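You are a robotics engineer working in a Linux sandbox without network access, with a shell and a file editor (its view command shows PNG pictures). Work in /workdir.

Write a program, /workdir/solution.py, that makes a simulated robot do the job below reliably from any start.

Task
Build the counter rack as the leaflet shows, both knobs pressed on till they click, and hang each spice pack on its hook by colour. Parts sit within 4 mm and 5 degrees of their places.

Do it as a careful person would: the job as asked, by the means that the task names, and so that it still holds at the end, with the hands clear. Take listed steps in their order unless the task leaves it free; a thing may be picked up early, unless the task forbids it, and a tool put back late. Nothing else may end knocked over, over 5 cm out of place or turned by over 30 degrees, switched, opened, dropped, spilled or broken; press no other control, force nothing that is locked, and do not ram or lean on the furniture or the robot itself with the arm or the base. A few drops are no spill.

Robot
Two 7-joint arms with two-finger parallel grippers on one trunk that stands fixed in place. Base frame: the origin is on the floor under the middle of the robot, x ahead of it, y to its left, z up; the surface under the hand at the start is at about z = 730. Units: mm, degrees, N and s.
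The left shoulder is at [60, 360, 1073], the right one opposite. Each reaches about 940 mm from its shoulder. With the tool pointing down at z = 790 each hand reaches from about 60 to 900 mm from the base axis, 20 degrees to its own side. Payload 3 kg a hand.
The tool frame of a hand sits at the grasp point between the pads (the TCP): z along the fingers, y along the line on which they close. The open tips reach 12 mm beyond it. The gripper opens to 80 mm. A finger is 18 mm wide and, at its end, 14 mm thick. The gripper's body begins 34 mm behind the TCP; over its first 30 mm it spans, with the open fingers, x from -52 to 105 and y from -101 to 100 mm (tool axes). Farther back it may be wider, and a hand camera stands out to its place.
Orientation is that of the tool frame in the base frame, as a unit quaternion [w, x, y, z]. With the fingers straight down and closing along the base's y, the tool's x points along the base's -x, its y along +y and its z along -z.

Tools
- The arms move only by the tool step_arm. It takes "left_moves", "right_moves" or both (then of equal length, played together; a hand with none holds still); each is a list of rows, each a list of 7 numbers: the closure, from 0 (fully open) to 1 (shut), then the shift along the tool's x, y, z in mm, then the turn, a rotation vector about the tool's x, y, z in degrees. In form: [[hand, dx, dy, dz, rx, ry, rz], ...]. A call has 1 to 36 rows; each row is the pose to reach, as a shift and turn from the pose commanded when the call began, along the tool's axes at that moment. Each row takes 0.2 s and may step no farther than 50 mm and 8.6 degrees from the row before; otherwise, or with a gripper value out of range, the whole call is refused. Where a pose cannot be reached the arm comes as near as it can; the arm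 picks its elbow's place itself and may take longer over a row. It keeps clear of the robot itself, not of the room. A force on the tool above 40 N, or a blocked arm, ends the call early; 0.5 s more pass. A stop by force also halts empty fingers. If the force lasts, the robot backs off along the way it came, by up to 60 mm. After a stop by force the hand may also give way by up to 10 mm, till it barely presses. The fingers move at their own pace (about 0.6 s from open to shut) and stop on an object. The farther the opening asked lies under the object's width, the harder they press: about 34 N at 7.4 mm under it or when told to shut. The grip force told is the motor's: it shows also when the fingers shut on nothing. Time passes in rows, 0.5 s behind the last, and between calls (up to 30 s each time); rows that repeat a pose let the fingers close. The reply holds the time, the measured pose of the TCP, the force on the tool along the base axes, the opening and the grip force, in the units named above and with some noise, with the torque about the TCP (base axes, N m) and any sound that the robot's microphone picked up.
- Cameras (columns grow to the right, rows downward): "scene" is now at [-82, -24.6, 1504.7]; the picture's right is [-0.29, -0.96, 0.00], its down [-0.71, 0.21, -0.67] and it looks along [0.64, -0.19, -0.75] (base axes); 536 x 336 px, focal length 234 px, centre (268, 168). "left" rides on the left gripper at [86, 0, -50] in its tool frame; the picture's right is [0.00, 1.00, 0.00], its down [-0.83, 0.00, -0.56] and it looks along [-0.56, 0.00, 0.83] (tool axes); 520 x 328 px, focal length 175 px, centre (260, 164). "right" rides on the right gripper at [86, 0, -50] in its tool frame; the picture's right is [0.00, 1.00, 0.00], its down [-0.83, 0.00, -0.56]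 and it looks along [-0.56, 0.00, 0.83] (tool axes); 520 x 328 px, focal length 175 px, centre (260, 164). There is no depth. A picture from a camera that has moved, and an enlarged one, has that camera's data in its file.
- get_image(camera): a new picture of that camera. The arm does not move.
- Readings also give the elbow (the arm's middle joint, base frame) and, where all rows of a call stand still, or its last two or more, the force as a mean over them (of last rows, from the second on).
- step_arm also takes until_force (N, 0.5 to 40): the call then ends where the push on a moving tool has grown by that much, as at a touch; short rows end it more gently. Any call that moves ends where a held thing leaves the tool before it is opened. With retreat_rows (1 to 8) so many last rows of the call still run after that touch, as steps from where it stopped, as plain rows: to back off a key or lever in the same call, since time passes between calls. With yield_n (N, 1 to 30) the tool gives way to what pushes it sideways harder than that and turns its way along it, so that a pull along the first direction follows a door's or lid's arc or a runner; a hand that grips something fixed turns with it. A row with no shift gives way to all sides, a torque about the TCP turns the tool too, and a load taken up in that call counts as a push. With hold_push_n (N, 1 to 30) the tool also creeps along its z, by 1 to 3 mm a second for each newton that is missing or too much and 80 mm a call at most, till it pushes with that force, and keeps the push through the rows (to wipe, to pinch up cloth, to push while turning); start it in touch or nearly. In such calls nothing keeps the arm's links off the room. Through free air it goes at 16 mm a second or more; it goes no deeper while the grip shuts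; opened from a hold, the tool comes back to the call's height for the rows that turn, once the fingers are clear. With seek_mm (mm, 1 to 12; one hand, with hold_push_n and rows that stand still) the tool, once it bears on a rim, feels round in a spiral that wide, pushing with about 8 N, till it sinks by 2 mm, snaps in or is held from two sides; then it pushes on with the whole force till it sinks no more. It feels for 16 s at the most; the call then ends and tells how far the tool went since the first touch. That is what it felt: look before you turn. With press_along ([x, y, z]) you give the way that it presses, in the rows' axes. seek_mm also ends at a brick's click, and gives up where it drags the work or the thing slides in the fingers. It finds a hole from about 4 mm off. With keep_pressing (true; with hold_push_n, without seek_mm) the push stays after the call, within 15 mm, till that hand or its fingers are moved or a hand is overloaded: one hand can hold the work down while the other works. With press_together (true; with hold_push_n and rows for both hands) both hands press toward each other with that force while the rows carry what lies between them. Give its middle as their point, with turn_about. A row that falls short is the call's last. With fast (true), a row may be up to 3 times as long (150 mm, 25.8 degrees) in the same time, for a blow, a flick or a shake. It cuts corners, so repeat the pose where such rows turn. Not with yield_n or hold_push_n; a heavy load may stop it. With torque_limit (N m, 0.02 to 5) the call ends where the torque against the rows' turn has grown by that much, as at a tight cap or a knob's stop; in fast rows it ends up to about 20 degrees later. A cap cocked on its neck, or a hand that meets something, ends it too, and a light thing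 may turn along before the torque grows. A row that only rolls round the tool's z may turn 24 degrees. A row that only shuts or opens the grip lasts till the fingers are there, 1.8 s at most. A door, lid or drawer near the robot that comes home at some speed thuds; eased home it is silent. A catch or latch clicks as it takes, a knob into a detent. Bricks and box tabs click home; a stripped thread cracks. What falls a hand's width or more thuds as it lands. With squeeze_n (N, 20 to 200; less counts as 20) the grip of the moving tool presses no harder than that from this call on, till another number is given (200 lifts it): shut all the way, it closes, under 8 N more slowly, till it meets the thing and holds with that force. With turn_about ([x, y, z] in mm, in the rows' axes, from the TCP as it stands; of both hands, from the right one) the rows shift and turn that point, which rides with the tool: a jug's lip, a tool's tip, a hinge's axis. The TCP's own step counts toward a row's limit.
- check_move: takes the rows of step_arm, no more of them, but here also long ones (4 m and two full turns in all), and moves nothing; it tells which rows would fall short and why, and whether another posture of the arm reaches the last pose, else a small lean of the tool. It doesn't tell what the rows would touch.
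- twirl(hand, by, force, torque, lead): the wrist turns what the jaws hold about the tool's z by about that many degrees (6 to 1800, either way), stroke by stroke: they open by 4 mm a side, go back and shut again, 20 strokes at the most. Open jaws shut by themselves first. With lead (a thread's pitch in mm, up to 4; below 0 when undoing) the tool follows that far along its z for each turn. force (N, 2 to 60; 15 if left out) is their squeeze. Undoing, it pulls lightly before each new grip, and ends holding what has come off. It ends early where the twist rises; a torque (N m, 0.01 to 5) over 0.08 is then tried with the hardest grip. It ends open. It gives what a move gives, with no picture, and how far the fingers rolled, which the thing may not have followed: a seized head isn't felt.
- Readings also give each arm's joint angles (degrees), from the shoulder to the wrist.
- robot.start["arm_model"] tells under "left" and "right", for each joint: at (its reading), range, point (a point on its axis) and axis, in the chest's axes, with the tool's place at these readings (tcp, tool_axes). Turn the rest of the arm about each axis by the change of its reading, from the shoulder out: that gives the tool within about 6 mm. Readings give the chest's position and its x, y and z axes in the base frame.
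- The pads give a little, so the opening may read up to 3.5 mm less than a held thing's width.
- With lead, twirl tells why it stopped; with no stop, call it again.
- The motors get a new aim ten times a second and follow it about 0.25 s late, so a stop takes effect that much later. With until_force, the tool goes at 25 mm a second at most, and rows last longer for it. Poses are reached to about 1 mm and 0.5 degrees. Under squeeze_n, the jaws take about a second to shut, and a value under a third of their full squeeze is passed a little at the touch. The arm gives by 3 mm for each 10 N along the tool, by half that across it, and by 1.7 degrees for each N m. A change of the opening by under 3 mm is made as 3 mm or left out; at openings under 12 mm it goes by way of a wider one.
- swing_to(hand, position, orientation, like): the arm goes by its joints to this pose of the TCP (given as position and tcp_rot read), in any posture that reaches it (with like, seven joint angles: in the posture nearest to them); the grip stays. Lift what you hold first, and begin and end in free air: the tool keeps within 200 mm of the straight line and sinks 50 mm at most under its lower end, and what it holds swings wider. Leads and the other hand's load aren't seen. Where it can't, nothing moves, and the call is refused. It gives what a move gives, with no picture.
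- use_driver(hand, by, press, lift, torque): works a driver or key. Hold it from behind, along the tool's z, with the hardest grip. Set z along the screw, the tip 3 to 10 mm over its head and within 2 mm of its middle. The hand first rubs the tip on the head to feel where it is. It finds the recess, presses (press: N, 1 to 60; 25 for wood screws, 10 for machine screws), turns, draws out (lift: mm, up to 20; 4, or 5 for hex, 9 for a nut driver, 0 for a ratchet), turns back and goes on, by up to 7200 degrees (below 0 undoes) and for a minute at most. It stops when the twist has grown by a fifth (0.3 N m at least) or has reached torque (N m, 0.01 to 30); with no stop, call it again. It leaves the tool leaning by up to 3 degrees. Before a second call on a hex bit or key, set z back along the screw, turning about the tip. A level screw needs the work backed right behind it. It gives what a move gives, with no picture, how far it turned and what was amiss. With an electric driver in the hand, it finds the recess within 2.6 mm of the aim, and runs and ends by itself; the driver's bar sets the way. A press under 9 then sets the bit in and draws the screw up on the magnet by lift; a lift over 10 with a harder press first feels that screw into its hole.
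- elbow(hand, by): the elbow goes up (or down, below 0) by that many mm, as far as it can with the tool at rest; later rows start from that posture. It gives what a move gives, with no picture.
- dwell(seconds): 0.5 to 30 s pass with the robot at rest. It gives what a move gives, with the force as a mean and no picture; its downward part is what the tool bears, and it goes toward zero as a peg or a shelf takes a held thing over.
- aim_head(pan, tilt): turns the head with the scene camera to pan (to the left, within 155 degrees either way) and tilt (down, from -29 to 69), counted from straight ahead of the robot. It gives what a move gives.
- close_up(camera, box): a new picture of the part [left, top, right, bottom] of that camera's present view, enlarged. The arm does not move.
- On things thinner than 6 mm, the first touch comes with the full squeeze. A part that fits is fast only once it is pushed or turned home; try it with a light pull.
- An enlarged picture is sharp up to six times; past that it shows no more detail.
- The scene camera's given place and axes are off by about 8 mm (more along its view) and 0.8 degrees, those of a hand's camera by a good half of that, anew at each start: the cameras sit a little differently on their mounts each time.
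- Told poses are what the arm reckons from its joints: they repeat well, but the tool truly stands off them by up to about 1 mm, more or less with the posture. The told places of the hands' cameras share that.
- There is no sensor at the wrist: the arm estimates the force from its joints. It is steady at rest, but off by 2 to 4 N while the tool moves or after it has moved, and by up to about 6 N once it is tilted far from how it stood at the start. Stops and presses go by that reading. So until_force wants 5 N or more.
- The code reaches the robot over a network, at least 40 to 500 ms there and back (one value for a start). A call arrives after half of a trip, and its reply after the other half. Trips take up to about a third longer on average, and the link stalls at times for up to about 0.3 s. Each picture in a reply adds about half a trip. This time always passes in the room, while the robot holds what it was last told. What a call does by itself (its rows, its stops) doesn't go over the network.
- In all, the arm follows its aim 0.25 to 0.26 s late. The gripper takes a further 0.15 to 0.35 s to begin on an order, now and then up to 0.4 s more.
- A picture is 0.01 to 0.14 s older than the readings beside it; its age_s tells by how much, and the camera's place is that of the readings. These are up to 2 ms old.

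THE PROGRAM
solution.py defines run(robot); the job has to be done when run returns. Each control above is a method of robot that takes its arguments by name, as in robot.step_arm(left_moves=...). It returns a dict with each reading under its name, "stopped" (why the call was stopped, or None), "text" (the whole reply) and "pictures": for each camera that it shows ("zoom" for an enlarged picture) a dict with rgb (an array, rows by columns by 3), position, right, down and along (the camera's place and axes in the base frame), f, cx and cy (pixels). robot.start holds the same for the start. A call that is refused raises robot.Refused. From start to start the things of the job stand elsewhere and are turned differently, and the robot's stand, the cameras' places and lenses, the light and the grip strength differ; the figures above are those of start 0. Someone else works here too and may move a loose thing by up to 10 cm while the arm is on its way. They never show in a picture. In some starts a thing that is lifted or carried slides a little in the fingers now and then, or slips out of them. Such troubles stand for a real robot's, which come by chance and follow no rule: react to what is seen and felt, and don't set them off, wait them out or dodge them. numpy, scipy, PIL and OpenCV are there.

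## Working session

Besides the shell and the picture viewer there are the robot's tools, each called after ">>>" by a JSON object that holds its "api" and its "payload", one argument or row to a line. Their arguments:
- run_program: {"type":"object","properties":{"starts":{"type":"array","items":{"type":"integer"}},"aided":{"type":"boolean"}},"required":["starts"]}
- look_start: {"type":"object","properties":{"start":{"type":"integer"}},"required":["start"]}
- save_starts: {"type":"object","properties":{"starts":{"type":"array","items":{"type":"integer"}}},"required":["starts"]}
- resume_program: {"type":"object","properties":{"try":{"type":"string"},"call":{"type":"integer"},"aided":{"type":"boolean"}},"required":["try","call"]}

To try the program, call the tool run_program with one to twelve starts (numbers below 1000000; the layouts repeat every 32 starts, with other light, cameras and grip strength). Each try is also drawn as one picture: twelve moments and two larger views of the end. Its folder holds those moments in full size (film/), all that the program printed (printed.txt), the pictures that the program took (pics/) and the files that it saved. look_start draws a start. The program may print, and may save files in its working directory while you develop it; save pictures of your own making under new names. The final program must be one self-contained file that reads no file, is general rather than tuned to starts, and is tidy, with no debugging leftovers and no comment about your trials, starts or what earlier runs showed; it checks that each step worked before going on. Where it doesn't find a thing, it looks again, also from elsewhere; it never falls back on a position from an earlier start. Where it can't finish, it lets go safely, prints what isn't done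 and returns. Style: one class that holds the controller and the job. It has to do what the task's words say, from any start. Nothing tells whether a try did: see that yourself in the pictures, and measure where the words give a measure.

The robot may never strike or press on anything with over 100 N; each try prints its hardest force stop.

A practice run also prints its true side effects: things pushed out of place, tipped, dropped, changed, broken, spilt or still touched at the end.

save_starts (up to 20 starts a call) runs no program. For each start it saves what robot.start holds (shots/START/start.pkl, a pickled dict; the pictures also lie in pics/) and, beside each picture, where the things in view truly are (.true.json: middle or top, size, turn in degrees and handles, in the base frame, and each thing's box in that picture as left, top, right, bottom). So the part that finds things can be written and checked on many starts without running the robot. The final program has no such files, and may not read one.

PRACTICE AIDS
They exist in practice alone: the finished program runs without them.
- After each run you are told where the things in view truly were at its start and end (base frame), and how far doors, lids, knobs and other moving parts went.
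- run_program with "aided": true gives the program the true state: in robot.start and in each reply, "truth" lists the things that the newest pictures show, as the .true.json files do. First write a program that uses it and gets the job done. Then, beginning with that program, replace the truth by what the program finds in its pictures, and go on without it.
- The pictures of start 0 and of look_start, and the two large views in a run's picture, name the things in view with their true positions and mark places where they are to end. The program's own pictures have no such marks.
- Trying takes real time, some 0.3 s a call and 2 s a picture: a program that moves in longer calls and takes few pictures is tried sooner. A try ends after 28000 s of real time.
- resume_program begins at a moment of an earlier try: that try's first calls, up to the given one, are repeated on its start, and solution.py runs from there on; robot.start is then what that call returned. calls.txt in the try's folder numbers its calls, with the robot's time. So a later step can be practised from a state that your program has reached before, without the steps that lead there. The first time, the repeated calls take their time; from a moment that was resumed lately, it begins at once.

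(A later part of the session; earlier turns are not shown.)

```bash
cd /workdir && wc -l src/*.py dev/*.py && cat mk.sh && cat src/a_geometry.py src/b_shapes.py
```

```text
   144 src/a_geometry.py
    81 src/b_shapes.py
   193 src/c_edges.py
   213 src/d_search.py
   117 src/e_kit.py
   212 src/f_plan.py
   526 src/g_job.py
    36 dev/base.py
    73 dev/collect.py
   139 dev/debug.py
    70 dev/dims.py
    39 dev/dims2.py
    16 dev/dims3.py
    28 dev/dims4.py
    27 dev/dims5.py
   130 dev/geo.py
    31 dev/off.py
     0 dev/short.py
     6 dev/t1.py
    15 dev/t2.py
    28 dev/t3.py
    10 dev/t4.py
    30 dev/t5.py
    10 dev/v1.py
     9 dev/v2.py
     5 dev/x_up.py
  2188 total
#!/bin/sh
# mk.sh [debug|final] [extra files]
cd /workdir; m=$1; shift
cat src/*.py > solution.py
[ "$m" = debug ] && cat dev/debug.py "$@" >> solution.py
python -m py_compile solution.py && wc -l solution.py
"""Builds the counter rack from its kit and hangs the spice packs on it.

Every part has a small solid model. The hand cameras find the parts by colour and fit the models to
the edges that they see: on the board, in the fingers and on the rack. Each part is fetched, measured
in the grip, put in and looked at again; one that slips or sits wrongly is found and fetched anew.

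Poses are 4 x 4 matrices, in mm and degrees. The rack's frame lies on the work board under the middle
of the foot, with x toward the back, y to the left and z up. A part in its place has the same axes.
"""
from itertools import product
from types import SimpleNamespace as Bag

import cv2
import numpy as np
from scipy.spatial import ConvexHull, cKDTree
from scipy.spatial.transform import Rotation


# ---------------------------------------------------------------- poses

def turn(vector):
    return cv2.Rodrigues(np.radians(np.asarray(vector, float)))[0]


def turn_of(matrix):
    return np.degrees(cv2.Rodrigues(np.ascontiguousarray(matrix[:3, :3]))[0].ravel())


def pose(place=(0, 0, 0), axes=np.eye(3)):
    T = np.eye(4)
    T[:3, :3], T[:3, 3] = axes[:3, :3], place
    return T


def shift(x=0, y=0, z=0):
    return pose((x, y, z))


def spin(x=0, y=0, z=0):
    return pose(axes=turn((x, y, z)))


def nudge(six):
    return pose(six[:3], turn(six[3:]))


def about(point, rotation):
    return pose(point) @ rotation @ pose(np.negative(point))


def inverse(T):
    return pose(-T[:3, :3].T @ T[:3, 3], T[:3, :3].T)


def apply(T, points):
    return np.asarray(points, float) @ T[:3, :3].T + T[:3, 3]


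def length(v):
    return np.linalg.norm(v, axis=-1)


def unit(v):
    return v / np.maximum(length(v), 1e-9)[..., None]


def angle(a, b):
    return np.degrees(np.arccos(np.clip(np.dot(a, b), -1, 1)))


def bearing(v):
    return np.degrees(np.arctan2(v[1], v[0]))


def wrap(degrees):
    return (degrees + 180) % 360 - 180


def swing(a, b):
    """The smallest turn that takes direction a to direction b."""
    return unit(np.cross(a, b)) * angle(a, b)


def gap(A, B):
    """Distance and angle between two poses."""
    return length(A[:3, 3] - B[:3, 3]), length(turn_of(A[:3, :3].T @ B[:3, :3]))


UP = np.array([0.0, 0.0, 1.0])
DOWN = spin(y=180)


def lean_and_yaw(tool):
    """A tool's attitude as a lean from straight down after a turn about the vertical."""
    lean = swing(-UP, tool[:3, 2])
    return lean, bearing(turn(-lean) @ -tool[:3, 0])


# ---------------------------------------------------------------- arms

def arm_from(start, hand):
    model = start['arm_model'][hand]
    chest = pose(start['chest position'], np.array(start['chest axes']).T)
    limits = np.array(model['range'], float)
    return Bag(at=np.array(model['at']), low=limits[:, 0] + 7, high=limits[:, 1] - 7,
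               points=apply(chest, model['point']), axes=unit(np.array(model['axis']) @ chest[:3, :3].T),
               tool=tool_in(start, hand), side=np.sign(model['axis'][0][2]))


def tool_in(reply, hand):
    w, x, y, z = reply[hand + '_tcp_rot']
    return pose(reply[hand + '_position'], Rotation.from_quat([x, y, z, w]).as_matrix())


def chain(arm, joints):
    """The tool's pose, and a point and the axis of each joint, at these joint angles."""
    R, t, points, axes = np.eye(3), np.zeros(3), [], []
    for point, axis, change in zip(arm.points, arm.axes, joints - arm.at):
        points.append(R @ point + t)
        axes.append(R @ axis)
        R = R @ turn(axis * change)
        t = points[-1] - R @ point
    return pose(t, R) @ arm.tool, np.array(points), np.array(axes)


def posture(arm, goal):
    """Joint angles, elbow up and clear of the limits, that reach the goal; None if there are none."""
    heading = bearing(apply(goal, [0, 0, -200]) - arm.points[0])
    joints = np.array([arm.side * heading, 5, 0, 125, 0, 55, arm.side * (heading - lean_and_yaw(goal)[1])])
    ease = np.array([1, 1, 0.35, 1, 1, 1, 1])
    middle = (arm.low[6] + arm.high[6]) / 2
    for _ in range(25):
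        tool, points, axes = chain(arm, joints)
        error = np.r_[(goal[:3, 3] - tool[:3, 3]) / 300, np.radians(turn_of(goal[:3, :3] @ tool[:3, :3].T))]
        if length(error) < 0.003:
            joints[6] = middle + wrap(joints[6] - middle)
            return joints if arm.low[6] < joints[6] < arm.high[6] and joints[3] > 38 else None
        J = np.r_[np.cross(axes, tool[:3, 3] - points).T / 300, axes.T] * ease
        step = np.degrees(ease * (J.T @ np.linalg.solve(J @ J.T + 1e-3 * np.eye(6), error)))
        joints += step / max(1, np.abs(step).max() / 30)
        joints[:6] = np.clip(joints, arm.low, arm.high)[:6]
    return None


# ---------------------------------------------------------------- solid models

def box(xs, ys, zs):
    return np.array(list(product(xs, ys, zs)), float)


def block(depth, width, bottom, top, x=0, y=0):
    return box((x - depth / 2, x + depth / 2), (y - width / 2, y + width / 2), (bottom, top))


def ring(radius, z, x=0, y=0, corners=28):
    a = (np.arange(corners) + 0.5) * 2 * np.pi / corners
    return np.c_[x + radius * np.cos(a), y + radius * np.sin(a), np.full(corners, float(z))]


def lathe(*profile, x=0, y=0):
    return np.vstack([ring(radius, z, x, y) for radius, z in profile])


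def rounded(points, radius):
    ways = box(*[(-1, 0, 1)] * 3)
    return (points[:, None] + radius * unit(ways)).reshape(-1, 3)


def solid(paint, points):
    """A convex piece of one colour: its planes, its edges with the two planes at each, and surface points."""
    hull = ConvexHull(points)
    planes, face = np.unique(hull.equations.round(4) + 0.0, axis=0, return_inverse=True)
    face = face.ravel()
    triangle, corner = np.nonzero(face[:, None] < face[hull.neighbors])
    ends = hull.simplices[triangle[:, None], (corner[:, None] + [1, 2]) % 3]
    corners = points[hull.vertices]
    middle = (corners.min(0) + corners.max(0)) / 2
    return Bag(paint=paint, planes=planes, corners=corners, middle=middle, radius=length(corners - middle).max(),
               triangles=points[hull.simplices], edges=points[ends],
               faces=planes[np.c_[face[triangle], face[hull.neighbors[triangle, corner]]]])


def skin(piece, spacing=4):
    """Points all over the surface of a convex piece."""
    points = [piece.corners]
    for a, b, c in piece.triangles:
        steps = np.linspace(0, 1, int(length([b - a, c - a, c - b]).max() / spacing) + 2)
        s, t, _ = box(steps, steps, [0]).T
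        points.append((a + np.outer(s, b - a) + np.outer(t, c - a))[s + t < 1.001])
    points = np.vstack(points)
    return points[np.unique(np.round(points / spacing), axis=0, return_index=True)[1]]


def spread_over(points, count):
    """The indices of so many points that lie far from each other."""
    chosen, distance = [], length(points - points.mean(0))
    for _ in range(count):
        chosen.append(distance.argmax())
        distance = length(points[:, None] - points[chosen]).min(1)
    return chosen


def shape(pieces, holes=()):
    """A model of convex pieces (paint, points), the most telling paint first, and of holes (rim, outward normal)."""
    solids = [solid(*piece) for piece in pieces]
    edges, faces = [s.edges for s in solids], [s.faces for s in solids]
    sharp = [(s.faces[:, 0, :3] * s.faces[:, 1, :3]).sum(1) < 0.5 for s in solids]
    for rim, normal in holes:
        edges.append(np.stack([rim, np.roll(rim, 1, 0)], 1))
        faces.append(np.tile(np.r_[normal, -rim[0] @ normal], (len(rim), 2, 1)))
        sharp.append(np.ones(len(rim), bool))
    skins = [skin(s) for s in solids]
    cloud = np.vstack(skins)
    paints = np.repeat([s.paint for s in solids], [len(s) for s in skins])
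    main = np.count_nonzero(paints == paints[0])
    marks = spread_over(cloud[:main], 30)
    if main < len(cloud):
        marks += [main + k for k in spread_over(cloud[main:], 14)]
    corners = np.vstack([s.corners for s in solids])
    middle = (corners.min(0) + corners.max(0)) / 2
    return Bag(solids=solids, edges=np.vstack(edges), faces=np.vstack(faces), sharp=np.concatenate(sharp),
               cloud=cloud, marks=cloud[marks], paints=paints[marks], corners=corners, middle=middle,
               radius=length(corners - middle).max())
```

```bash
cd /workdir && cat src/c_edges.py src/d_search.py
```

```text
# ---------------------------------------------------------------- fitting models to edges

def body(model, place):
    return Bag(shape=model, pose=place)


def screen(pieces, place):
    """A body that only hides things."""
    return body(Bag(solids=[solid('white', points) for points in pieces]), place)


def middle_of(thing):
    return apply(thing.pose, thing.shape.middle)


def camera_in(picture):
    u, _, v = np.linalg.svd(np.c_[picture['right'], picture['down'], picture['along']])
    return pose(picture['position'], u @ v)


def hulls_of(bodies):
    """The convex pieces of these bodies as planes in the base frame."""
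    return [Bag(planes=s.planes @ inverse(b.pose), middle=apply(b.pose, s.middle), radius=s.radius)
            for b in bodies for s in b.shape.solids]


def view_of(picture, place, cover, doubt=(0.5, 0.05)):
    """A picture with its camera's pose, the doubt about that, and the robot's bodies that may hide things in it."""
    image = cv2.GaussianBlur(np.float32(picture['rgb']), (0, 0), 0.9)
    return Bag(image=image, pose=place, f=picture['f'], centre=np.array([picture['cx'], picture['cy']]) - 0.5,
               size=np.array(image.shape[1::-1]), cover=cover, doubt=doubt, edges=None)


def project(view, points):
    """Pixels and depths of points given in the base frame."""
    seen = (points - view.pose[:3, 3]) @ view.pose[:3, :3]
    return seen[..., :2] / np.maximum(seen[..., 2:], 1) * view.f + view.centre, seen[..., 2]


def rays(view, pixels):
    return np.c_[(pixels - view.centre) / view.f, np.ones(len(pixels))] @ view.pose[:3, :3].T


def hidden(points, eye, hulls):
    """Which of the points have one of the hulls between them and the eye."""
    covered = np.zeros(len(points), bool)
    if not hulls:
        return covered
    middles = np.array([h.middle for h in hulls]) - eye
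    along = unit(points - eye) @ middles.T
    near = length(middles) ** 2 - along ** 2 < np.array([h.radius for h in hulls]) ** 2
    for k in np.flatnonzero(near.any(0)):
        normals, levels = hulls[k].planes[:, :3], hulls[k].planes[:, 3] + 0.15
        outside = points[near[:, k]] @ normals.T + levels
        slope = normals @ eye + levels - outside
        crossing = -outside / np.where(np.abs(slope) < 1e-9, 1e-9, slope)
        enters = np.where(slope <= -1e-9, crossing, 0).max(1, initial=0)
        covered[near[:, k]] |= enters < np.where(slope > -1e-9, crossing, 1).min(1, initial=1)
    return covered


def outline(thing, view, hulls=(), spacing=5):
    """Points along the edges of a body that the view should show, with their pixels and normals."""
    model, eye = thing.shape, view.pose[:3, 3]
    local_eye = apply(inverse(thing.pose), eye)
    facing = model.faces @ np.r_[local_eye, 1] / length(local_eye - model.edges[:, :1])
    rim = (facing[:, 0] > 0) != (facing[:, 1] > 0)
    shown = rim | model.sharp & (facing.min(1) > 0.15)
    ends, rim = apply(thing.pose, model.edges[shown]), rim[shown]
    lengths = length(ends[:, 1] - ends[:, 0])
    run = np.r_[0, lengths.cumsum()]
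    step = max(spacing * length(local_eye - model.middle) / view.f, run[-1] / 400)
    marks = np.arange(step / 2, run[-1], min(step, run[-1] / 40))
    k = np.searchsorted(run, marks) - 1
    ways = (ends[k, 1] - ends[k, 0]) / lengths[k, None]
    points = ends[k, 0] + ways * (marks - run[k])[:, None]
    pixels, depths = project(view, points)
    normals = unit(project(view, points + 0.1 * ways)[0] - pixels)[:, ::-1] * [-1, 1]
    good = (depths > 15) & (pixels > 4).all(1) & (pixels < view.size - 5).all(1)
    good[good] = ~hidden(points[good], eye, [*hulls, *hulls_of([thing, *view.cover])])
    return Bag(points=apply(inverse(thing.pose), points[good]), pixels=pixels[good], normals=normals[good],
               trust=np.where(rim[k][good], 1, 0.4), share=good.mean())


def snap(view, pixels, normals, reach):
    """How far along its normal each pixel lies from the likeliest edge, and how clear that edge is."""
    steps = np.arange(-reach - 2, reach + 3)
    line = pixels[:, None] + steps[:, None] * normals[:, None]
    aside = 1.5 * normals[:, None, ::-1] * [-1, 1]
    left, middle, right = (cv2.remap(view.image, np.float32(line + k * aside), None, cv2.INTER_LINEAR,
                                     borderMode=cv2.BORDER_REPLICATE) for k in (-1, 0, 1))
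    profile = (left + middle + right) / 3
    rise = length(profile[:, 2:] - profile[:, :-2])
    before, at, after = rise[:, :-2], rise[:, 1:-1], rise[:, 2:]
    peak = (at >= before) & (at > after) & (at > length(right - left)[:, 2:-2])
    clear = peak * (at / np.sqrt(profile.mean(2)[:, 2:-2] + 10) - 0.45).clip(0)
    best = np.arange(len(pixels)), (clear ** 0.4 * np.exp(-(steps[2:-2] / reach) ** 2)).argmax(1)
    fine = 0.5 * (before - after)[best] / np.minimum((before - 2 * at + after)[best], -1e-6)
    return steps[2:-2][best[1]] + fine.clip(-1, 1), clear[best].clip(0, 1.2) / 1.2


def freedom(items, doubt, frame=None):
    """Lets bodies or views move together: by `doubt` (mm, degrees), in the given frame or each in its own."""
    return Bag(items=items, doubt=np.repeat(doubt, 6 // len(doubt)), frame=frame, moved=np.eye(4))


def loose(thing, doubt):
    return freedom([thing], doubt, thing.pose @ pose(thing.shape.middle))


def fit(views, things, freedoms, others=(), reaches=(8, 5, 4, 3, 2)):
    """Moves what the freedoms allow till the things' outlines lie on edges; gives the first thing's support."""
    told = [view.pose for view in views]
    freedoms = freedoms + [freedom([view], view.doubt) for view in views]
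    stiffness = np.concatenate([free.doubt for free in freedoms]) ** -2.0
    total = np.zeros(len(stiffness))
    for count, reach in enumerate(reaches):
        if count % 2 == 0:
            hulls = hulls_of([*others, *things] if len(things) > 1 else others)
            lines = [(view, thing, outline(thing, view, hulls)) for view, thing in product(views, things)]
        rows = [equations(*line, freedoms, reach) for line in lines if len(line[2].points)]
        if not rows:
            break
        J, offsets, weights = (np.concatenate(column) for column in zip(*rows))
        step = np.zeros(len(total))
        for scale in (1, 0.5, 0.3):
            weighted = J.T * weights / (1 + ((offsets - J @ step) / (0.4 + scale * reach)) ** 2) ** 2
            step = np.linalg.solve(weighted @ J + np.diag(stiffness), weighted @ offsets - stiffness * total)
        total += step
        for free, six in zip(freedoms, step.reshape(-1, 6)):
            free.moved = free.moved @ nudge(six)
            for item in free.items:
                frame = item.pose if free.frame is None else free.frame
                item.pose = frame @ nudge(six) @ np.linalg.solve(frame, item.pose)
    share = support(things[0], views, [*others, *things[1:]])
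    for view, place in zip(views, told):
        view.pose = place
    return share


def equations(view, thing, line, freedoms, reach):
    """How each outline point moves across its edge with each freedom, how far it has to go, and its weight."""
    points = apply(thing.pose, line.points)
    pixels, depths = project(view, points)
    offsets, clear = snap(view, pixels, line.normals, reach)
    scale = view.f / depths.clip(15)
    pull = np.c_[line.normals, -((pixels - view.centre) * line.normals).sum(1) / view.f]
    pull = pull @ view.pose[:3, :3].T * scale[:, None]
    J = np.zeros((len(points), len(freedoms), 6))
    for (k, free), (item, sign) in product(enumerate(freedoms), ((thing, 1), (view, -1))):
        if any(item is member for member in free.items):
            frame = item.pose if free.frame is None else free.frame
            lever = np.radians(np.cross(points - frame[:3, 3], pull))
            J[:, k] += sign * np.c_[pull @ frame[:3, :3], lever @ frame[:3, :3]]
    return J.reshape(len(points), -1), offsets, clear * line.trust / (1 + (0.25 * scale) ** 2)


def direction(dx, dy):
    return np.round(np.arctan2(dy, dx) * 12 / np.pi).astype(int) % 12


def distances(masks):
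    """For each mask, how many pixels away it is, with a border that stands for all outside the picture."""
    maps = [cv2.distanceTransform(np.uint8(~mask), cv2.DIST_L2, 3) for mask in masks]
    return np.pad(np.minimum(maps, 255).round().astype(np.uint8), ((0, 0), (1, 1), (1, 1)), constant_values=255)


def edge_maps(view):
    """The distance to the nearest edge, for each of twelve directions."""
    if view.edges is None:
        gain = 25 / np.sqrt(view.image.mean(2, keepdims=True) + 10)
        dx, dy = (cv2.Sobel(view.image, cv2.CV_32F, *order) * gain for order in ((1, 0), (0, 1)))
        edge = cv2.Canny(np.int16(dx), np.int16(dy), 45, 85, L2gradient=True) > 0
        twice = np.arctan2(2 * (dx * dy).sum(2), (dx ** 2 - dy ** 2).sum(2))
        way = direction(np.cos(twice / 2), np.sin(twice / 2))
        view.edges = distances([edge & ((way - k + 1) % 12 < 3) for k in range(12)])
    return view.edges


def support(thing, views, others=()):
    """The share of a body's outline that lies on edges in the views."""
    hulls, found, expected = hulls_of(others), 0, 0.03 * len(views)
    for view in views:
        line = outline(thing, view, hulls, spacing=3)
        if len(line.points):
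            column, row = line.pixels.round().astype(int).T + 1
            allowed = 1 + 0.3 * view.f / project(view, apply(thing.pose, line.points))[1]
            hits = edge_maps(view)[direction(*line.normals.T), row, column] <= allowed
            found += line.share * np.average(hits, weights=line.trust)
            expected += line.share
    return found / expected


# ---------------------------------------------------------------- searching by colour

LIKELY, SURE = 0.3, 0.68
USUAL_TINT = 0.12, -0.26


def hues(view):
    """Redness and blueness of each pixel, whatever its brightness."""
    red, green, blue = np.log(view.image + 6).transpose(2, 0, 1)
    return red - green, blue - green


def board_tint(view, rack):
    """The hues of the bare board, which stand for the camera's colour cast."""
    pixels = project(view, apply(rack, box(range(-220, 130, 8), range(-440, 440, 8), [0])))[0].astype(int)
    column, row = pixels[((pixels >= 0) & (pixels < view.size)).all(1)].T
    redness, blueness = (hue[row, column] for hue in hues(view))
    return np.median(redness[redness < 0.35]), np.median(blueness[redness < 0.35])


def paints_in(view, tint):
    """For each paint of the kit, the pixels that may show it."""
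    red, blue = (hue - cast for hue, cast in zip(hues(view), tint))
    plain = (np.abs(red + 0.01) < 0.08) & (np.abs(blue) < 0.11)
    weight, value = np.float32(plain) + 1e-3, view.image.max(2) + 6
    light = value * cv2.blur(weight, (81, 81)) / cv2.blur(value * weight, (81, 81))
    grey = (np.abs(red + 0.125) < 0.08) & (np.abs(blue - 0.22) < 0.115)
    return dict(red=(red + 0.5 * blue > 0.3) & (red > 0.28),
                green=(red < -0.17) & (blue < 0.06),
                yellow=(blue < -0.4) & (red < 0.14),
                blue=(red < -0.23) & (blue > 0.3),
                wood=(np.abs(red - 0.15) < 0.11) & (np.abs(blue + 0.27) < 0.15),
                white=grey & (light > 0.72),
                black=grey & (light < 0.72) | (light < 0.5),
                cream=plain | grey,
                film=(~plain | (light < 0.65)) & (red > -0.2))


def red_patches(view, height):
    """The middles of the large red patches that would lie within reach at this height, the largest first."""
    _, _, sizes, pixels = cv2.connectedComponentsWithStats(cv2.erode(np.uint8(view.paints['red']), np.ones((5, 5))))
    eye, ways = view.pose[:3, 3], rays(view, pixels)
    spots = eye + ways * ((height - eye[2]) / np.minimum(ways[:, 2], -0.01))[:, None]
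    return [spots[k] for k in np.argsort(-sizes[:, 4]) if k and sizes[k, 4] > 40 and length(spots[k, :2]) < 1100][:5]


def shadow(view, solids, place):
    """The pixels that these convex pieces cover."""
    mask = np.zeros(view.image.shape[:2], np.uint8)
    for piece in solids:
        pixels, depths = project(view, apply(place, piece.corners))
        if depths.min() > 5:
            cv2.fillConvexPoly(mask, cv2.convexHull(np.int32(pixels.clip(-9999, 9999).round())), 1)
    return cv2.dilate(mask, np.ones((5, 5))) > 0


def colour_probe(model, view, known):
    """What `misfit` needs to match a model's marks with the paint that the known bodies don't account for."""
    paints, layers = np.unique(model.paints, return_inverse=True)
    blind = np.zeros(view.image.shape[:2], bool)
    for thing in view.cover:
        blind |= shadow(view, thing.shape.solids, thing.pose)
    masks = [view.paints[paint] & ~blind for paint in paints]
    for thing in known:
        covered = shadow(view, thing.shape.solids, thing.pose)
        blind |= covered
        for paint, mask in zip(paints, masks):
            if paint in thing.shape.paints or 'film' in (paint, *thing.shape.paints):
                mask &= ~covered
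    return Bag(view=view, points=model.marks, layers=layers, masks=masks, maps=distances(masks),
               ceiling=np.pad(np.where(blind, 0.5, 1), 1, constant_values=0.5))


def edge_probe(thing, frame, view, hulls):
    """What `misfit` needs to match a body's present outline, fixed in the frame, with edges that run its way."""
    line = outline(thing, view, hulls, spacing=9)
    return Bag(view=view, points=apply(inverse(frame) @ thing.pose, line.points), layers=direction(*line.normals.T),
               maps=edge_maps(view), ceiling=np.pad(np.ones(view.image.shape[:2]), 1, constant_values=0.5))


def misfit(places, probes, reach):
    """For each of many poses, how far the probes' points lie from what they seek: 0 on it, 1 out of reach."""
    costs = []
    for probe in probes:
        view = probe.view
        seen = np.float32(inverse(view.pose) @ places)[:, :3].reshape(-1, 4)
        seen = (seen[:, :3] @ np.float32(probe.points.T) + seen[:, 3:]).reshape(len(places), 3, -1)
        scale = seen[:, 2].clip(10) / view.f
        column, row = ((seen[:, k] / scale + view.centre[k] + 1.5).clip(0, view.size[k] + 1).astype(int)
                       for k in (0, 1))
        costs.append(np.minimum(probe.maps[probe.layers, row, column] * scale / reach, probe.ceiling[row, column]))
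    return np.hstack(costs).mean(1)


def nudges(sixes):
    T = np.tile(np.eye(4), (len(sixes), 1, 1))
    T[:, :3, :3], T[:, :3, 3] = Rotation.from_rotvec(sixes[:, 3:], degrees=True).as_matrix(), sixes[:, :3]
    return T


def climb(places, cost, pivot, steps, trials, dice):
    """Improves each pose by random steps about a pivot given in its own frame; gives the poses and their costs."""
    for _ in range(4):
        sixes = dice.normal(size=(trials, 6)) * steps * (dice.random((trials, 6)) < 0.6)
        sixes[0] = 0
        tried = places[:, None] @ (pivot @ nudges(sixes) @ inverse(pivot))
        costs = cost(tried.reshape(-1, 4, 4)).reshape(len(places), trials)
        places = tried[np.arange(len(places)), costs.argmin(1)]
    return places, costs.min(1)


def distinct(kind, places, costs, count):
    """The best of the poses, leaving out those that are much like a better one."""
    keys = np.c_[(places @ np.r_[kind.shape.middle, 1])[:, :3] / (6 + kind.shape.radius / 5),
                 places[:, :3, 2] * 2.5, places[:, :3, 0] * 2.5 * (kind.symmetry == 360)]
    left, chosen = np.argsort(costs), []
    while len(left) and len(chosen) < count:
        chosen.append(left[0])
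        left = left[length(keys[left] - keys[left[0]]) > 1]
    return places[chosen]


def guesses(kind, probe, zone, dice, count=4000):
    """Random poses on the floor of the zone that put some mark of the part on a pixel of its main paint."""
    model, eye = kind.shape, probe.view.pose[:3, 3]
    mask = probe.masks[probe.layers[0]]
    row, column = np.nonzero(mask)
    ways = unit(rays(probe.view, np.c_[column, row]))
    odds = length(np.cross(ways, zone.middle - eye)) < zone.radius + model.radius
    if odds.sum() < 8:
        return np.zeros((0, 4, 4))
    odds = odds / (cv2.blur(np.float32(mask), (41, 41))[row, column] + 0.1)
    ways = dice.choice(ways, count, p=odds / odds.sum())
    yaws = nudges(dice.uniform(-180, 180, (count, 6)) * [0, 0, 0, 0, 0, 1])
    leans = nudges(dice.normal(size=(count, 6)) * [0, 0, 0, 1, 1, 0] * dice.choice([0, 0, 10, 40], (count, 1)))
    places = yaws @ dice.choice(kind.lies, count) @ leans
    marks = places[:, :3, :3] @ model.marks.T
    mark = marks[np.arange(count), :, dice.integers(30, size=count)]
    height = zone.floor + dice.exponential(5, count) + mark[:, 2] - marks[:, 2].min(1)
    places[:, :3, 3] = eye + ways * ((height - eye[2]) / np.minimum(ways[:, 2], -0.01))[:, None] - mark
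    return places


def winnow(kind, places, cost, dice, free=1):
    """Narrows many rough poses down to a few good and unlike ones, changing them along the free axes."""
    model = kind.shape
    far, arms = 6 + model.radius / 5, np.sqrt(model.cloud.var(0).sum() - model.cloud.var(0))
    costs = cost(places, far)
    for reach, count in ((far, 100), (far / 2, 50), (3, 25), (1.5, 15)):
        steps = reach / 2 * np.r_[1, 1, 1, 57 / np.maximum(arms, 2 * reach)] * free
        places, costs = climb(distinct(kind, places, costs, count), lambda tried: cost(tried, reach),
                              pose(model.marks[:30].mean(0)), steps, 2000 // count, dice)
    return distinct(kind, places, costs, 5)


def spill(thing, probe):
    """How much of a body's main paint goes on beyond its outline, as it does round a false find."""
    pieces = [piece for piece in thing.shape.solids if piece.paint == thing.shape.paints[0]]
    halo = cv2.dilate(np.uint8(shadow(probe.view, pieces, thing.pose)), np.ones((11, 11))) > 0
    halo &= ~shadow(probe.view, thing.shape.solids, thing.pose)
    return probe.masks[probe.layers[0]][halo].sum() / (halo.sum() + 1)


def search(kind, views, known, zone, dice, hints=()):
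    """The body of this kind that best explains what the views show in the zone, with its `score`."""
    model = kind.shape
    probes = [colour_probe(model, view, known) for view in views]

    def cost(places, reach=3):
        lowest = (places[:, 2, :3] @ model.marks.T).min(1) + places[:, 2, 3] - zone.floor
        away = length((places @ np.r_[model.middle, 1])[:, :2] - zone.middle[:2]) > zone.radius
        return misfit(places, probes, reach) + away + (-lowest).clip(0) ** 2 / 2500 + (lowest - 18).clip(0, 40) / 500

    def rated(place):
        thing = body(model, place)
        thing.score = fit(views, [thing], [loose(thing, (3, 6))], known, reaches=(6, 4, 3, 2))
        thing.score -= cost(thing.pose[None])[0] + 0.6 * np.mean([spill(thing, probe) for probe in probes])
        return thing

    def best_of(places):
        found.extend(rated(place) for place in places if cost(place[None], 5)[0] < 0.47)
        return max(found, key=lambda thing: thing.score)

    found = [Bag(score=-1)]
    best = best_of(hints)
    if best.score < SURE:
        places = np.concatenate([guesses(kind, probe, zone, dice) for probe in probes])
        best = best_of(winnow(kind, places, cost, dice) if len(places) else [])
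    return best_of([best.pose @ twin for twin in kind.twins] if best.score > 0 else [])


def align(things, frame, doubt, views, others, dice, coarse=1):
    """Moves bodies together, within about three times `doubt` in the frame, to where most edges match them."""
    hulls = hulls_of([*others, *things])
    probes = [edge_probe(thing, frame, view, hulls) for thing, view in product(things, views)]
    probes = [probe for probe in probes if len(probe.points)]
    if not probes:
        return
    doubt = np.repeat(doubt, 6 // len(doubt))

    def cost(places):
        moves = inverse(frame) @ places
        sixes = np.c_[moves[:, :3, 3], 57 * moves[:, [2, 0, 1], [1, 2, 0]]]
        return misfit(places, probes, reach * coarse) + 0.012 * length(sixes / doubt)

    places, reach = frame @ nudges(dice.normal(size=(2000, 6)) * doubt * np.linspace(0, 2, 2000)[:, None]), 3
    costs = cost(places)
    for reach, count in ((3, 40), (2, 15), (1.2, 5)):
        places, costs = climb(places[np.argsort(costs)[:count]], cost, np.eye(4), doubt * reach / 12, 400 // count, dice)
    for thing in things:
        thing.pose = places[costs.argmin()] @ np.linalg.solve(frame, thing.pose)
```

```bash
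cd /workdir && cat src/e_kit.py src/f_plan.py
```

```text
# ---------------------------------------------------------------- the kit

SIDES = (1, -1)
HOOK_HOLES = (96, 32, -32, -96)
PACK_COLOURS = ('green', 'yellow', 'red', 'blue')
POST_HOLDERS = [(72.5, 215 * s) for s in SIDES]
PACK_HOLDERS = list(product((-87.5, 2.5), (-240, -328)))
HOOK_HOLDERS = [(7.5, 225), (7.5, 280), (-77.5, 280), (-77.5, 335)]
SIGN_HOLDER = 107.5

BOARD = shape([('wood', block(118, 333, 0, 3))]
              + [('wood', block(36, 36, 0, 26, x, y)) for x, y in POST_HOLDERS]
              + [('wood', block(24, 62, 0, 36, x, y)) for x, y in PACK_HOLDERS]
              + [('wood', block(21, 21, 0, 16, x, y)) for x, y in HOOK_HOLDERS]
              + [('wood', block(24, 8, 0, 8, -153, 65 * s)) for s in SIDES]
              + [('wood', block(10, 14, 0, 12, SIGN_HOLDER, 70 * s)) for s in SIDES])

# Behind the board the leaflet leans on its stand, and higher up there is a wall shelf.
OFF_LIMITS = np.r_[skin(solid('white', np.r_[block(0, 500, 0, 0, 140, -10), block(10, 500, 262, 262, 310, -10)]), 10),
                   skin(solid('wood', box((185, 300), (-600, 600), (660, 760))), 30)]

ACROSS_X, ACROSS_Y, ACROSS_Z = spin(z=90), np.eye(4), spin(x=90)


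def grips(points, closing, width, backs, cost=0, firm=True):
    """Tool poses in a part's frame, all round the closing line, with the TCP by `backs` short of the points."""
    return [Bag(tool=pose(point, closing) @ spin(y=pitch) @ spin(z=flip) @ shift(z=-back),
                width=width, cost=cost + 2 * (back - backs[0]), firm=firm)
            for point, pitch, flip, back in product(points, range(0, 360, 15), (0, 180), backs)]


def rolls(point, axis, step):
    return [about(point, spin(**{axis: a})) for a in range(0, 360, step)]


def kind_of(model, symmetry=360, lies=(), twins=(), holders=(), holds=(), way_in=(), play=1.0, push=8, bearing=0):
    """A kind of part.

    symmetry: the turn about its z that leaves it the same; lies: how it may rest other than upright;
    twins: moves after which its colours look much the same; way_in: its offsets from its place, from
    just clear of the rack on; play: how well it has to be aimed; push: the force that seats it.
    """
    return Bag(shape=model, symmetry=symmetry, lies=np.array([np.eye(4), np.eye(4), *lies]), twins=twins[1:],
               holders=holders, grips=holds, way_in=np.array(way_in, float), play=play, push=push, bearing=bearing)


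FOOT = kind_of(shape([('red', block(105, 320, 0, 16))]
                     + [('black', lathe((14, 16), (14, 46), x=27.5, y=140 * s)) for s in SIDES]),
               twins=rolls((0, 0, 0), 'z', 180))

POST = kind_of(shape([('wood', lathe((7, 0), (7, 160))), ('wood', lathe((4, 160), (4, 183), (1.4, 187)))]),
               symmetry=1, lies=[spin(y=90), spin(y=85), spin(y=95)], twins=rolls((0, 0, 93), 'y', 180),
               holders=POST_HOLDERS, way_in=[(0, 0, 47), (0, 0, 0)], push=10,
               holds=grips([(0, 0, 157)], ACROSS_Y, 14, [0])
               + grips([(0, 0, 145), (0, 0, 115), (0, 0, 85)], ACROSS_Y, 14, [4, 7, 10, 13], cost=8))

RAIL = kind_of(shape([('red', block(28, 312, -16, 0))]
                     + [('black', np.array([(9 + leaf * x, 64 * s + y, z) for y in (-8, 8)
                                            for x, z in ((1.7, 0), (5, 0), (1.7, 10), (6.3, 18.3))]))
                        for s, leaf in product(SIDES, SIDES)],
                     [(ring(4.65, z, 0, 140 * s), way * UP) for s in SIDES for z, way in ((0, 1), (-16, -1))]
                     + [(ring(6.22, 0, -5, y, corners=4), UP) for y in HOOK_HOLES]),
               lies=[spin(y=a) for a in (0, 25, -25, 90, -90, 180)],
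               twins=[spin(z=a) @ roll for a in (0, 180) for roll in rolls((0, 0, -8), 'y', 30)],
               way_in=[(0, 0, 33), (0, 0, 0)], push=10,
               holds=grips([(0, 0, -8)], ACROSS_X, 28, [5.5, 8])
               + grips([(0, 30, -8), (0, -30, -8)], ACROSS_X, 28, [5.5, 8], cost=25)
               + grips([(0, 100, -8), (0, -100, -8)], ACROSS_X, 28, [5.5], cost=60, firm=False)
               + grips([(0, 0, -8)], ACROSS_Z, 16, [4, 10], cost=30))

KNOB = kind_of(shape([('black', lathe((10, 0), (10, 17.8), (8.8, 19)))], [(ring(4.4, 0), -UP)]),
               symmetry=1, lies=[spin(y=90), spin(y=180)], way_in=[(0, 0, 14), (0, 0, 0)], push=26,
               twins=rolls((0, 0, 9.5), 'y', 90) + rolls((0, 0, 9.5), 'x', 90)[1::2],
               holds=grips([(0, 0, 9.5)], ACROSS_Y, 20, [5.5, 8]))

HOOK = kind_of(shape([('white', rounded(block(11.6, 13.6, 1.2, 13.8), 1.2)),
                      ('white', rounded(block(6.4, 6.4, -13.2, 2), 0.8)),
                      ('white', rounded(box((-45.5, -4), (-1, 1), (6.2, 8.2)), 1)),
                      ('white', rounded(np.r_[block(0, 2, 6.2, 8.2, -45), block(0, 2, 8.7, 10.7, -54.3)], 1))]),
               lies=[spin(y=-22), spin(y=-22), spin(x=90), spin(x=-90), spin(x=180), spin(y=90)],
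               twins=rolls((0, 0, 7), 'x', 45), way_in=[(0, 0, 17), (0, 0, 0)], play=0.35, push=6,
               holds=grips([(0, 0, 7.5)], ACROSS_Y, 16, [7, 10])
               + grips([(-24, 0, 9)], ACROSS_X, 62, [6, 9, 11.5], cost=30, firm=False)
               + grips([(-22, 0, 7), (-36, 0, 7)], ACROSS_Y, 4, [3, 6], cost=50, firm=False)
               + grips([(-22, 0, 7), (-36, 0, 7)], ACROSS_Z, 4, [3, 6], cost=50, firm=False))

PACKS = [kind_of(shape([(colour, block(2.4, 56, 91, 125)), ('film', np.r_[block(5.2, 52, 0, 91), block(10, 42, 5, 86)])],
                       [(ring(5.9, 1.2 * s, 112.5)[:, ::-1], np.array([s, 0, 0])) for s in SIDES]),
                 symmetry=180, lies=[spin(y=90), spin(y=90), spin(y=45), spin(x=90)], holders=PACK_HOLDERS,
                 way_in=[(-34, 0, 6.4), (-26, 0, 6.2), (-17, 0, 3.9), (0, 0, 3), (0, 0, 0.6)], push=0, bearing=116.3,
                 holds=grips([(0, 19, 122.5), (0, -19, 122.5)], ACROSS_X, 2.4, [0])
                 + grips([(0, 0, 75), (0, 0, 45)], ACROSS_Y, 52, [8, 12, 15], cost=40))
         for colour in PACK_COLOURS]

SIGN = kind_of(shape([('green', block(2, 200, 45, 55)), ('cream', block(2, 200, 0, 45))]),
               symmetry=180, lies=[spin(y=45), spin(y=90)], twins=rolls((0, 0, 50), 'y', 15),
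               holders=[(SIGN_HOLDER, 0)], way_in=[(0, 0, 24), (0, 0, 0)], push=10,
               holds=grips([(0, 0, 49)], ACROSS_X, 2, [0, 5])
               + grips([(0, y, 49) for y in (-85, -35, 35, 85)], ACROSS_X, 2, [0, 5], cost=25))


def leaflet(foot):
    """The places in the leaflet's order. Each has its `seat` on the first of its `bases`, by which it is aimed at."""
    def place(name, kind, seat, *bases):
        return Bag(name=name, kind=kind, seat=np.array(seat, float), bases=bases, part=None)

    ground = Bag(part=foot)
    ends = ('left', 'right')
    posts = [place(f'{end} post', POST, (27.5, 140 * s, 4), ground) for end, s in zip(ends, SIDES)]
    rail = place('rail', RAIL, (27.5, 0, 180), ground, *posts)
    knobs = [place(f'{end} knob', KNOB, (0, 0, 177), post, rail) for end, post in zip(ends, posts)]
    hooks = [place(f'hook {k + 1}', HOOK, (-5, y, 0), rail) for k, y in enumerate(HOOK_HOLES)]
    packs = [place(f'{colour} pack', kind, (-28, 0, 7.2), hook, rail)
             for colour, kind, hook in zip(PACK_COLOURS, PACKS, hooks)]
    return [*posts, rail, *knobs, *hooks, *packs, place('sign', SIGN, (9, 0, 0), rail)]


# ---------------------------------------------------------------- room for the hand

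DETOUR = 200


def line(start, goal, pace):
    """Poses along the straight way to the goal."""
    distance, twist = gap(start, goal)
    count = int(np.ceil(max(distance / pace, twist / min(8, pace)) - 1e-3))
    six = np.r_[apply(inverse(start), goal[:3, 3]), turn_of(inverse(start) @ goal)]
    return [start @ nudge(six * k / count) for k in range(1, count + 1)]


def arc(arm, start, goal, roll, pace):
    """Poses along a way round the shoulder to the goal, on which the last joint turns the tool by about `roll`."""
    ends = []
    for end in (start, goal):
        away, (lean, yaw) = end[:3, 3] - arm.points[0], lean_and_yaw(end)
        ends.append(np.r_[length(away[:2]), away[2], bearing(away), yaw, lean])
    change = ends[1] - ends[0]
    change[3] = change[2] + roll + wrap(change[3] - change[2] - roll)
    distance = length(np.r_[change[:2], np.radians(change[2]) * max(ends[0][0], ends[1][0])])
    count = int(max(distance / pace, (abs(change[3]) + length(change[4:])) / 8)) + 1
    steps = ends[0] + np.outer(np.arange(1, count + 1) / count, change)
    return [pose(arm.points[0] + turn((0, 0, heading)) @ (radius, 0, height), spin(*lean) @ spin(z=yaw) @ DOWN)
            for radius, height, heading, yaw, *lean in steps]


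def station(mount, spot, yaw, pitch, height):
    """The tool pose from which the hand's camera, at this height over the spot, sees it clear of the fingers."""
    tool = spin(z=yaw) @ spin(y=pitch) @ DOWN
    camera = tool @ mount @ spin(x=-7)
    return pose(spot + camera[:3, 2] * height / camera[2, 2] - camera[:3, 3], tool)


def hand_boxes(opening):
    """The lower and upper corners of boxes round the hand, in the tool's frame: fingers, palm, the rest."""
    fingers = [[(-x, s * (opening / 2 + inner), top), (x, s * (opening / 2 + outer), tip)] for s in SIDES
               for x, inner, outer, top, tip in ((9, 0, 15, -7, 12), (10, 5, 21, -16, -7), (11, 10, 27, -36, -16))]
    palm = [[(-19, -101, -64), (19, 101, -34)], [(-32, -104, -104), (32, 104, -64)]]
    plug = [[(-53, -20, -90), (-25, 20, -42)]]
    camera = [[(70, -22, -85), (106, 22, -47)], [(20, -10, -100), (80, 10, -60)]]
    wrist = [[(-55, -55, -300), (55, 55, -100)], [(-90, -90, -265), (90, 90, -150)]]
    return np.sort(np.array(fingers + palm + plug + camera + wrist, float), axis=1)


def room(tool, opening, points, floor):
    """How far the hand stays from the points and from the floor, counted up to 25 mm."""
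    low, high = hand_boxes(opening).transpose(1, 0, 2)
    local = apply(inverse(tool), points[points @ tool[:3, 2] < tool[:3, 3] @ tool[:3, 2] + 37])
    local = np.float32(local[np.maximum(np.abs(local[:, 0]), np.abs(local[:, 1])) < 130].T.copy())
    beside = np.maximum(np.float32(low)[..., None] - local, local - np.float32(high)[..., None]).max(1)
    above = tool[2, 3] + np.minimum(low * tool[2, :3], high * tool[2, :3]).sum(1) - floor
    gaps = np.minimum(beside.min(1, initial=99), above)
    return min(25, gaps[:6].min(), (gaps[6:].min() - 1) * 0.6)


def tilt(tool):
    return angle(tool[:3, 2], -UP)


def lowest(model, place):
    return apply(place, model.corners)[:, 2].min()


def nearest(kind, place, other):
    """Of the poses that the part's symmetry makes equal to `place`, the one most like the other."""
    R = place[:3, :3].T @ other[:3, :3]
    return place @ spin(z=round(bearing([R[0, 0] + R[1, 1], R[1, 0] - R[0, 1]]) / kind.symmetry) * kind.symmetry)


def equals(kind, place):
    """Poses that the part's symmetry makes equal to `place`; a round part's first has its y level."""
    if kind.symmetry == 1:
        place = place @ spin(z=bearing(place[2, :2]))
    return np.array([place @ spin(z=a) for a in range(0, 360, max(kind.symmetry, 15))])


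def standoff(kind, grip):
    """How far the open hand has to draw back to be clear of the part."""
    points = apply(inverse(grip), kind.shape.cloud)
    return 24 - points[np.abs(points[:, 0]) < 14, 2].min(initial=0)


def strain(arm, tool):
    """How awkward a pose is for an arm; infinite where it is out of reach."""
    joints = posture(arm, tool)
    if joints is None:
        return np.inf
    margins = np.minimum(joints - arm.low, arm.high - joints)
    return (12 - margins).clip(0).sum() * 2 + max(0, 60 - joints[3]) + 0.04 * np.ptp([margins[6], 166])


def access(arm, kind, tool, grip, space):
    """The cost of coming to and leaving this tool pose with open fingers, and the best opening for it."""
    best = np.inf, None
    for k, spare in enumerate((18, 10, 6)):
        opening = np.clip(grip.width + spare, 13, 80)
        clear = room(tool, opening, space.points, space.floor)
        if clear > 0.3 and 40 / (1 + clear) + 5 * k < best[0]:
            best = 40 / (1 + clear) + 5 * k, opening
    if best[1] is None or room(tool, grip.width, space.points, space.floor) < 0:
        return np.inf, None
    back = tool @ shift(z=-standoff(kind, grip.tool))
    way = [tool @ shift(z=-12)] + [shift(z=rise) @ back for rise in (0, 35, 70, 110, 150)]
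    clear = min(room(step, best[1], space.points, -np.inf) for step in [tool, *way])
    if clear < 0.3:
        return np.inf, None
    return best[0] + 80 / (1 + clear) + max(strain(arm, tool), strain(arm, way[3])), best[1]


def cheapest(options, surcharge, margin):
    """The option that costs about the least with its surcharge, which is slow to work out."""
    best = Bag(cost=np.inf)
    for option in sorted(options, key=lambda option: option.cost):
        if option.cost + margin > best.cost:
            break
        option = Bag(**vars(option))
        option.cost += surcharge(option)
        if option.cost < best.cost:
            best = option
    return best


def best_end(arm, kind, grip, choices, space):
    """The best of the tool poses at which to take or to leave a part, with the fingers' opening for it."""
    def surcharge(choice):
        cost, choice.opening = access(arm, kind, choice.tool, grip, space)
        return cost

    return cheapest(choices, surcharge, 11)


def takings(kind, places, grip):
    """Tool poses that come at a part from above. A tool rolled nearer to level rights the part as it closes."""
    choices = []
    for tool in places @ grip.tool:
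        if tool[2, 2] < -0.55 and abs(tool[2, 1]) < (0.1 if kind.symmetry == 1 else 0.72):
            roll = 90 - angle(tool[:3, 1], UP)
            for eased in np.unique(np.minimum([0, 12, 24], abs(roll)) // 4 * 4):
                level = tool @ about((0, 0, 6), spin(x=np.sign(roll) * eased))
                choices.append(Bag(tool=level, cost=1.2 * eased + tilt(level) ** 2 / 70))
    return choices if choices and room(grip.tool, grip.width + 4, kind.shape.cloud, -np.inf) > 1 else []


def seatings(kind, seat):
    """Gives the function that lists the tool poses at which a grip has the part in its seat."""
    places = equals(kind, seat)

    def endings(arm, grip):
        lean = tilt(seat @ grip.tool)
        return [Bag(tool=tool, cost=lean ** 2 / 35) for tool in places @ grip.tool] if grip.firm and lean < 95 else []

    return endings


def restings(kind, space, board, main):
    """Gives the function that lists tool poses for laying a part down: upright, in the open, in the main arm's reach."""
    spots = apply(board, box((-175, -145, -115), range(-160, 400, 40), [0]))
    openness = space.tree.query(spots + 15 * UP)[0].clip(0, 80) + space.tree.query(spots + 170 * UP)[0] / 2

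    def endings(arm, grip):
        reach = [np.abs(length((spots - each.points[0])[:, :2]) - 510).clip(130) for each in (arm, main)]
        costs = (sum(reach) / 2 - openness) / 3
        choices = []
        for (cost, lean), yaw in product(leans(kind, grip, space.floor), range(0, 360, 45)):
            tool = spin(z=yaw) @ lean
            marks = apply(tool @ inverse(grip.tool), kind.shape.marks)
            moves = (spots - (marks.min(0) + marks.max(0)) / 2) * [1, 1, 0]
            marks = marks + moves[:, None]
            fits = apply(inverse(board), marks)[..., 0].min(1) > -212
            fits &= space.tree.query(marks, distance_upper_bound=15)[0].min(1) > 14
            choices += [Bag(tool=pose(moves[k]) @ tool, cost=cost + costs[k] - costs.min())
                        for k in np.argsort(costs + 999 * ~fits)[:3] if fits[k]]
        return choices

    return endings


def leans(kind, grip, floor):
    """The best leans and heights of the tool for setting a part down: the more upright and the less dropped the better."""
    low, high = hand_boxes(min(80, grip.width + 10)).transpose(1, 0, 2)
    options = []
    for pitch, roll in product(range(-52, 53, 4), (-40, -20, -10, 0, 10, 20, 40)):
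        tool = DOWN @ spin(x=roll) @ spin(y=pitch)
        place = tool @ inverse(grip.tool)
        touching = floor - lowest(kind.shape, place)
        clear = floor - (np.minimum(low * tool[2, :3], high * tool[2, :3]).sum(1) - np.repeat([1.5, 4], [6, 7])).min()
        cost = 2 * angle(place[:3, 2], UP) + 3 * max(0, clear - touching) + tilt(tool) ** 2 / 90
        options.append((cost, shift(z=max(touching, clear)) @ tool))
    return sorted(options, key=lambda option: option[0])[:4:3]


def handling(part, arms, main, space, endings):
    """The best hand and grip for a part, with the tool poses at which to take it and to give it up."""
    kind, places, options = part.kind, equals(part.kind, part.pose), []
    for grip in kind.grips:
        takes = takings(kind, places, grip)
        options += [Bag(part=part, hand=hand, grip=grip, takes=takes,
                        cost=grip.cost + min(take.cost for take in takes) + 90 * (hand != main)) for hand in arms if takes]

    def surcharge(option):
        arm = arms[option.hand]
        option.take = best_end(arm, kind, option.grip, option.takes, space)
        if option.take.cost == np.inf:
            return np.inf
        option.give = best_end(arm, kind, option.grip, endings(arm, option.grip), space)
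        return option.take.cost - min(take.cost for take in option.takes) + option.give.cost

    return cheapest(options, surcharge, 24)
```

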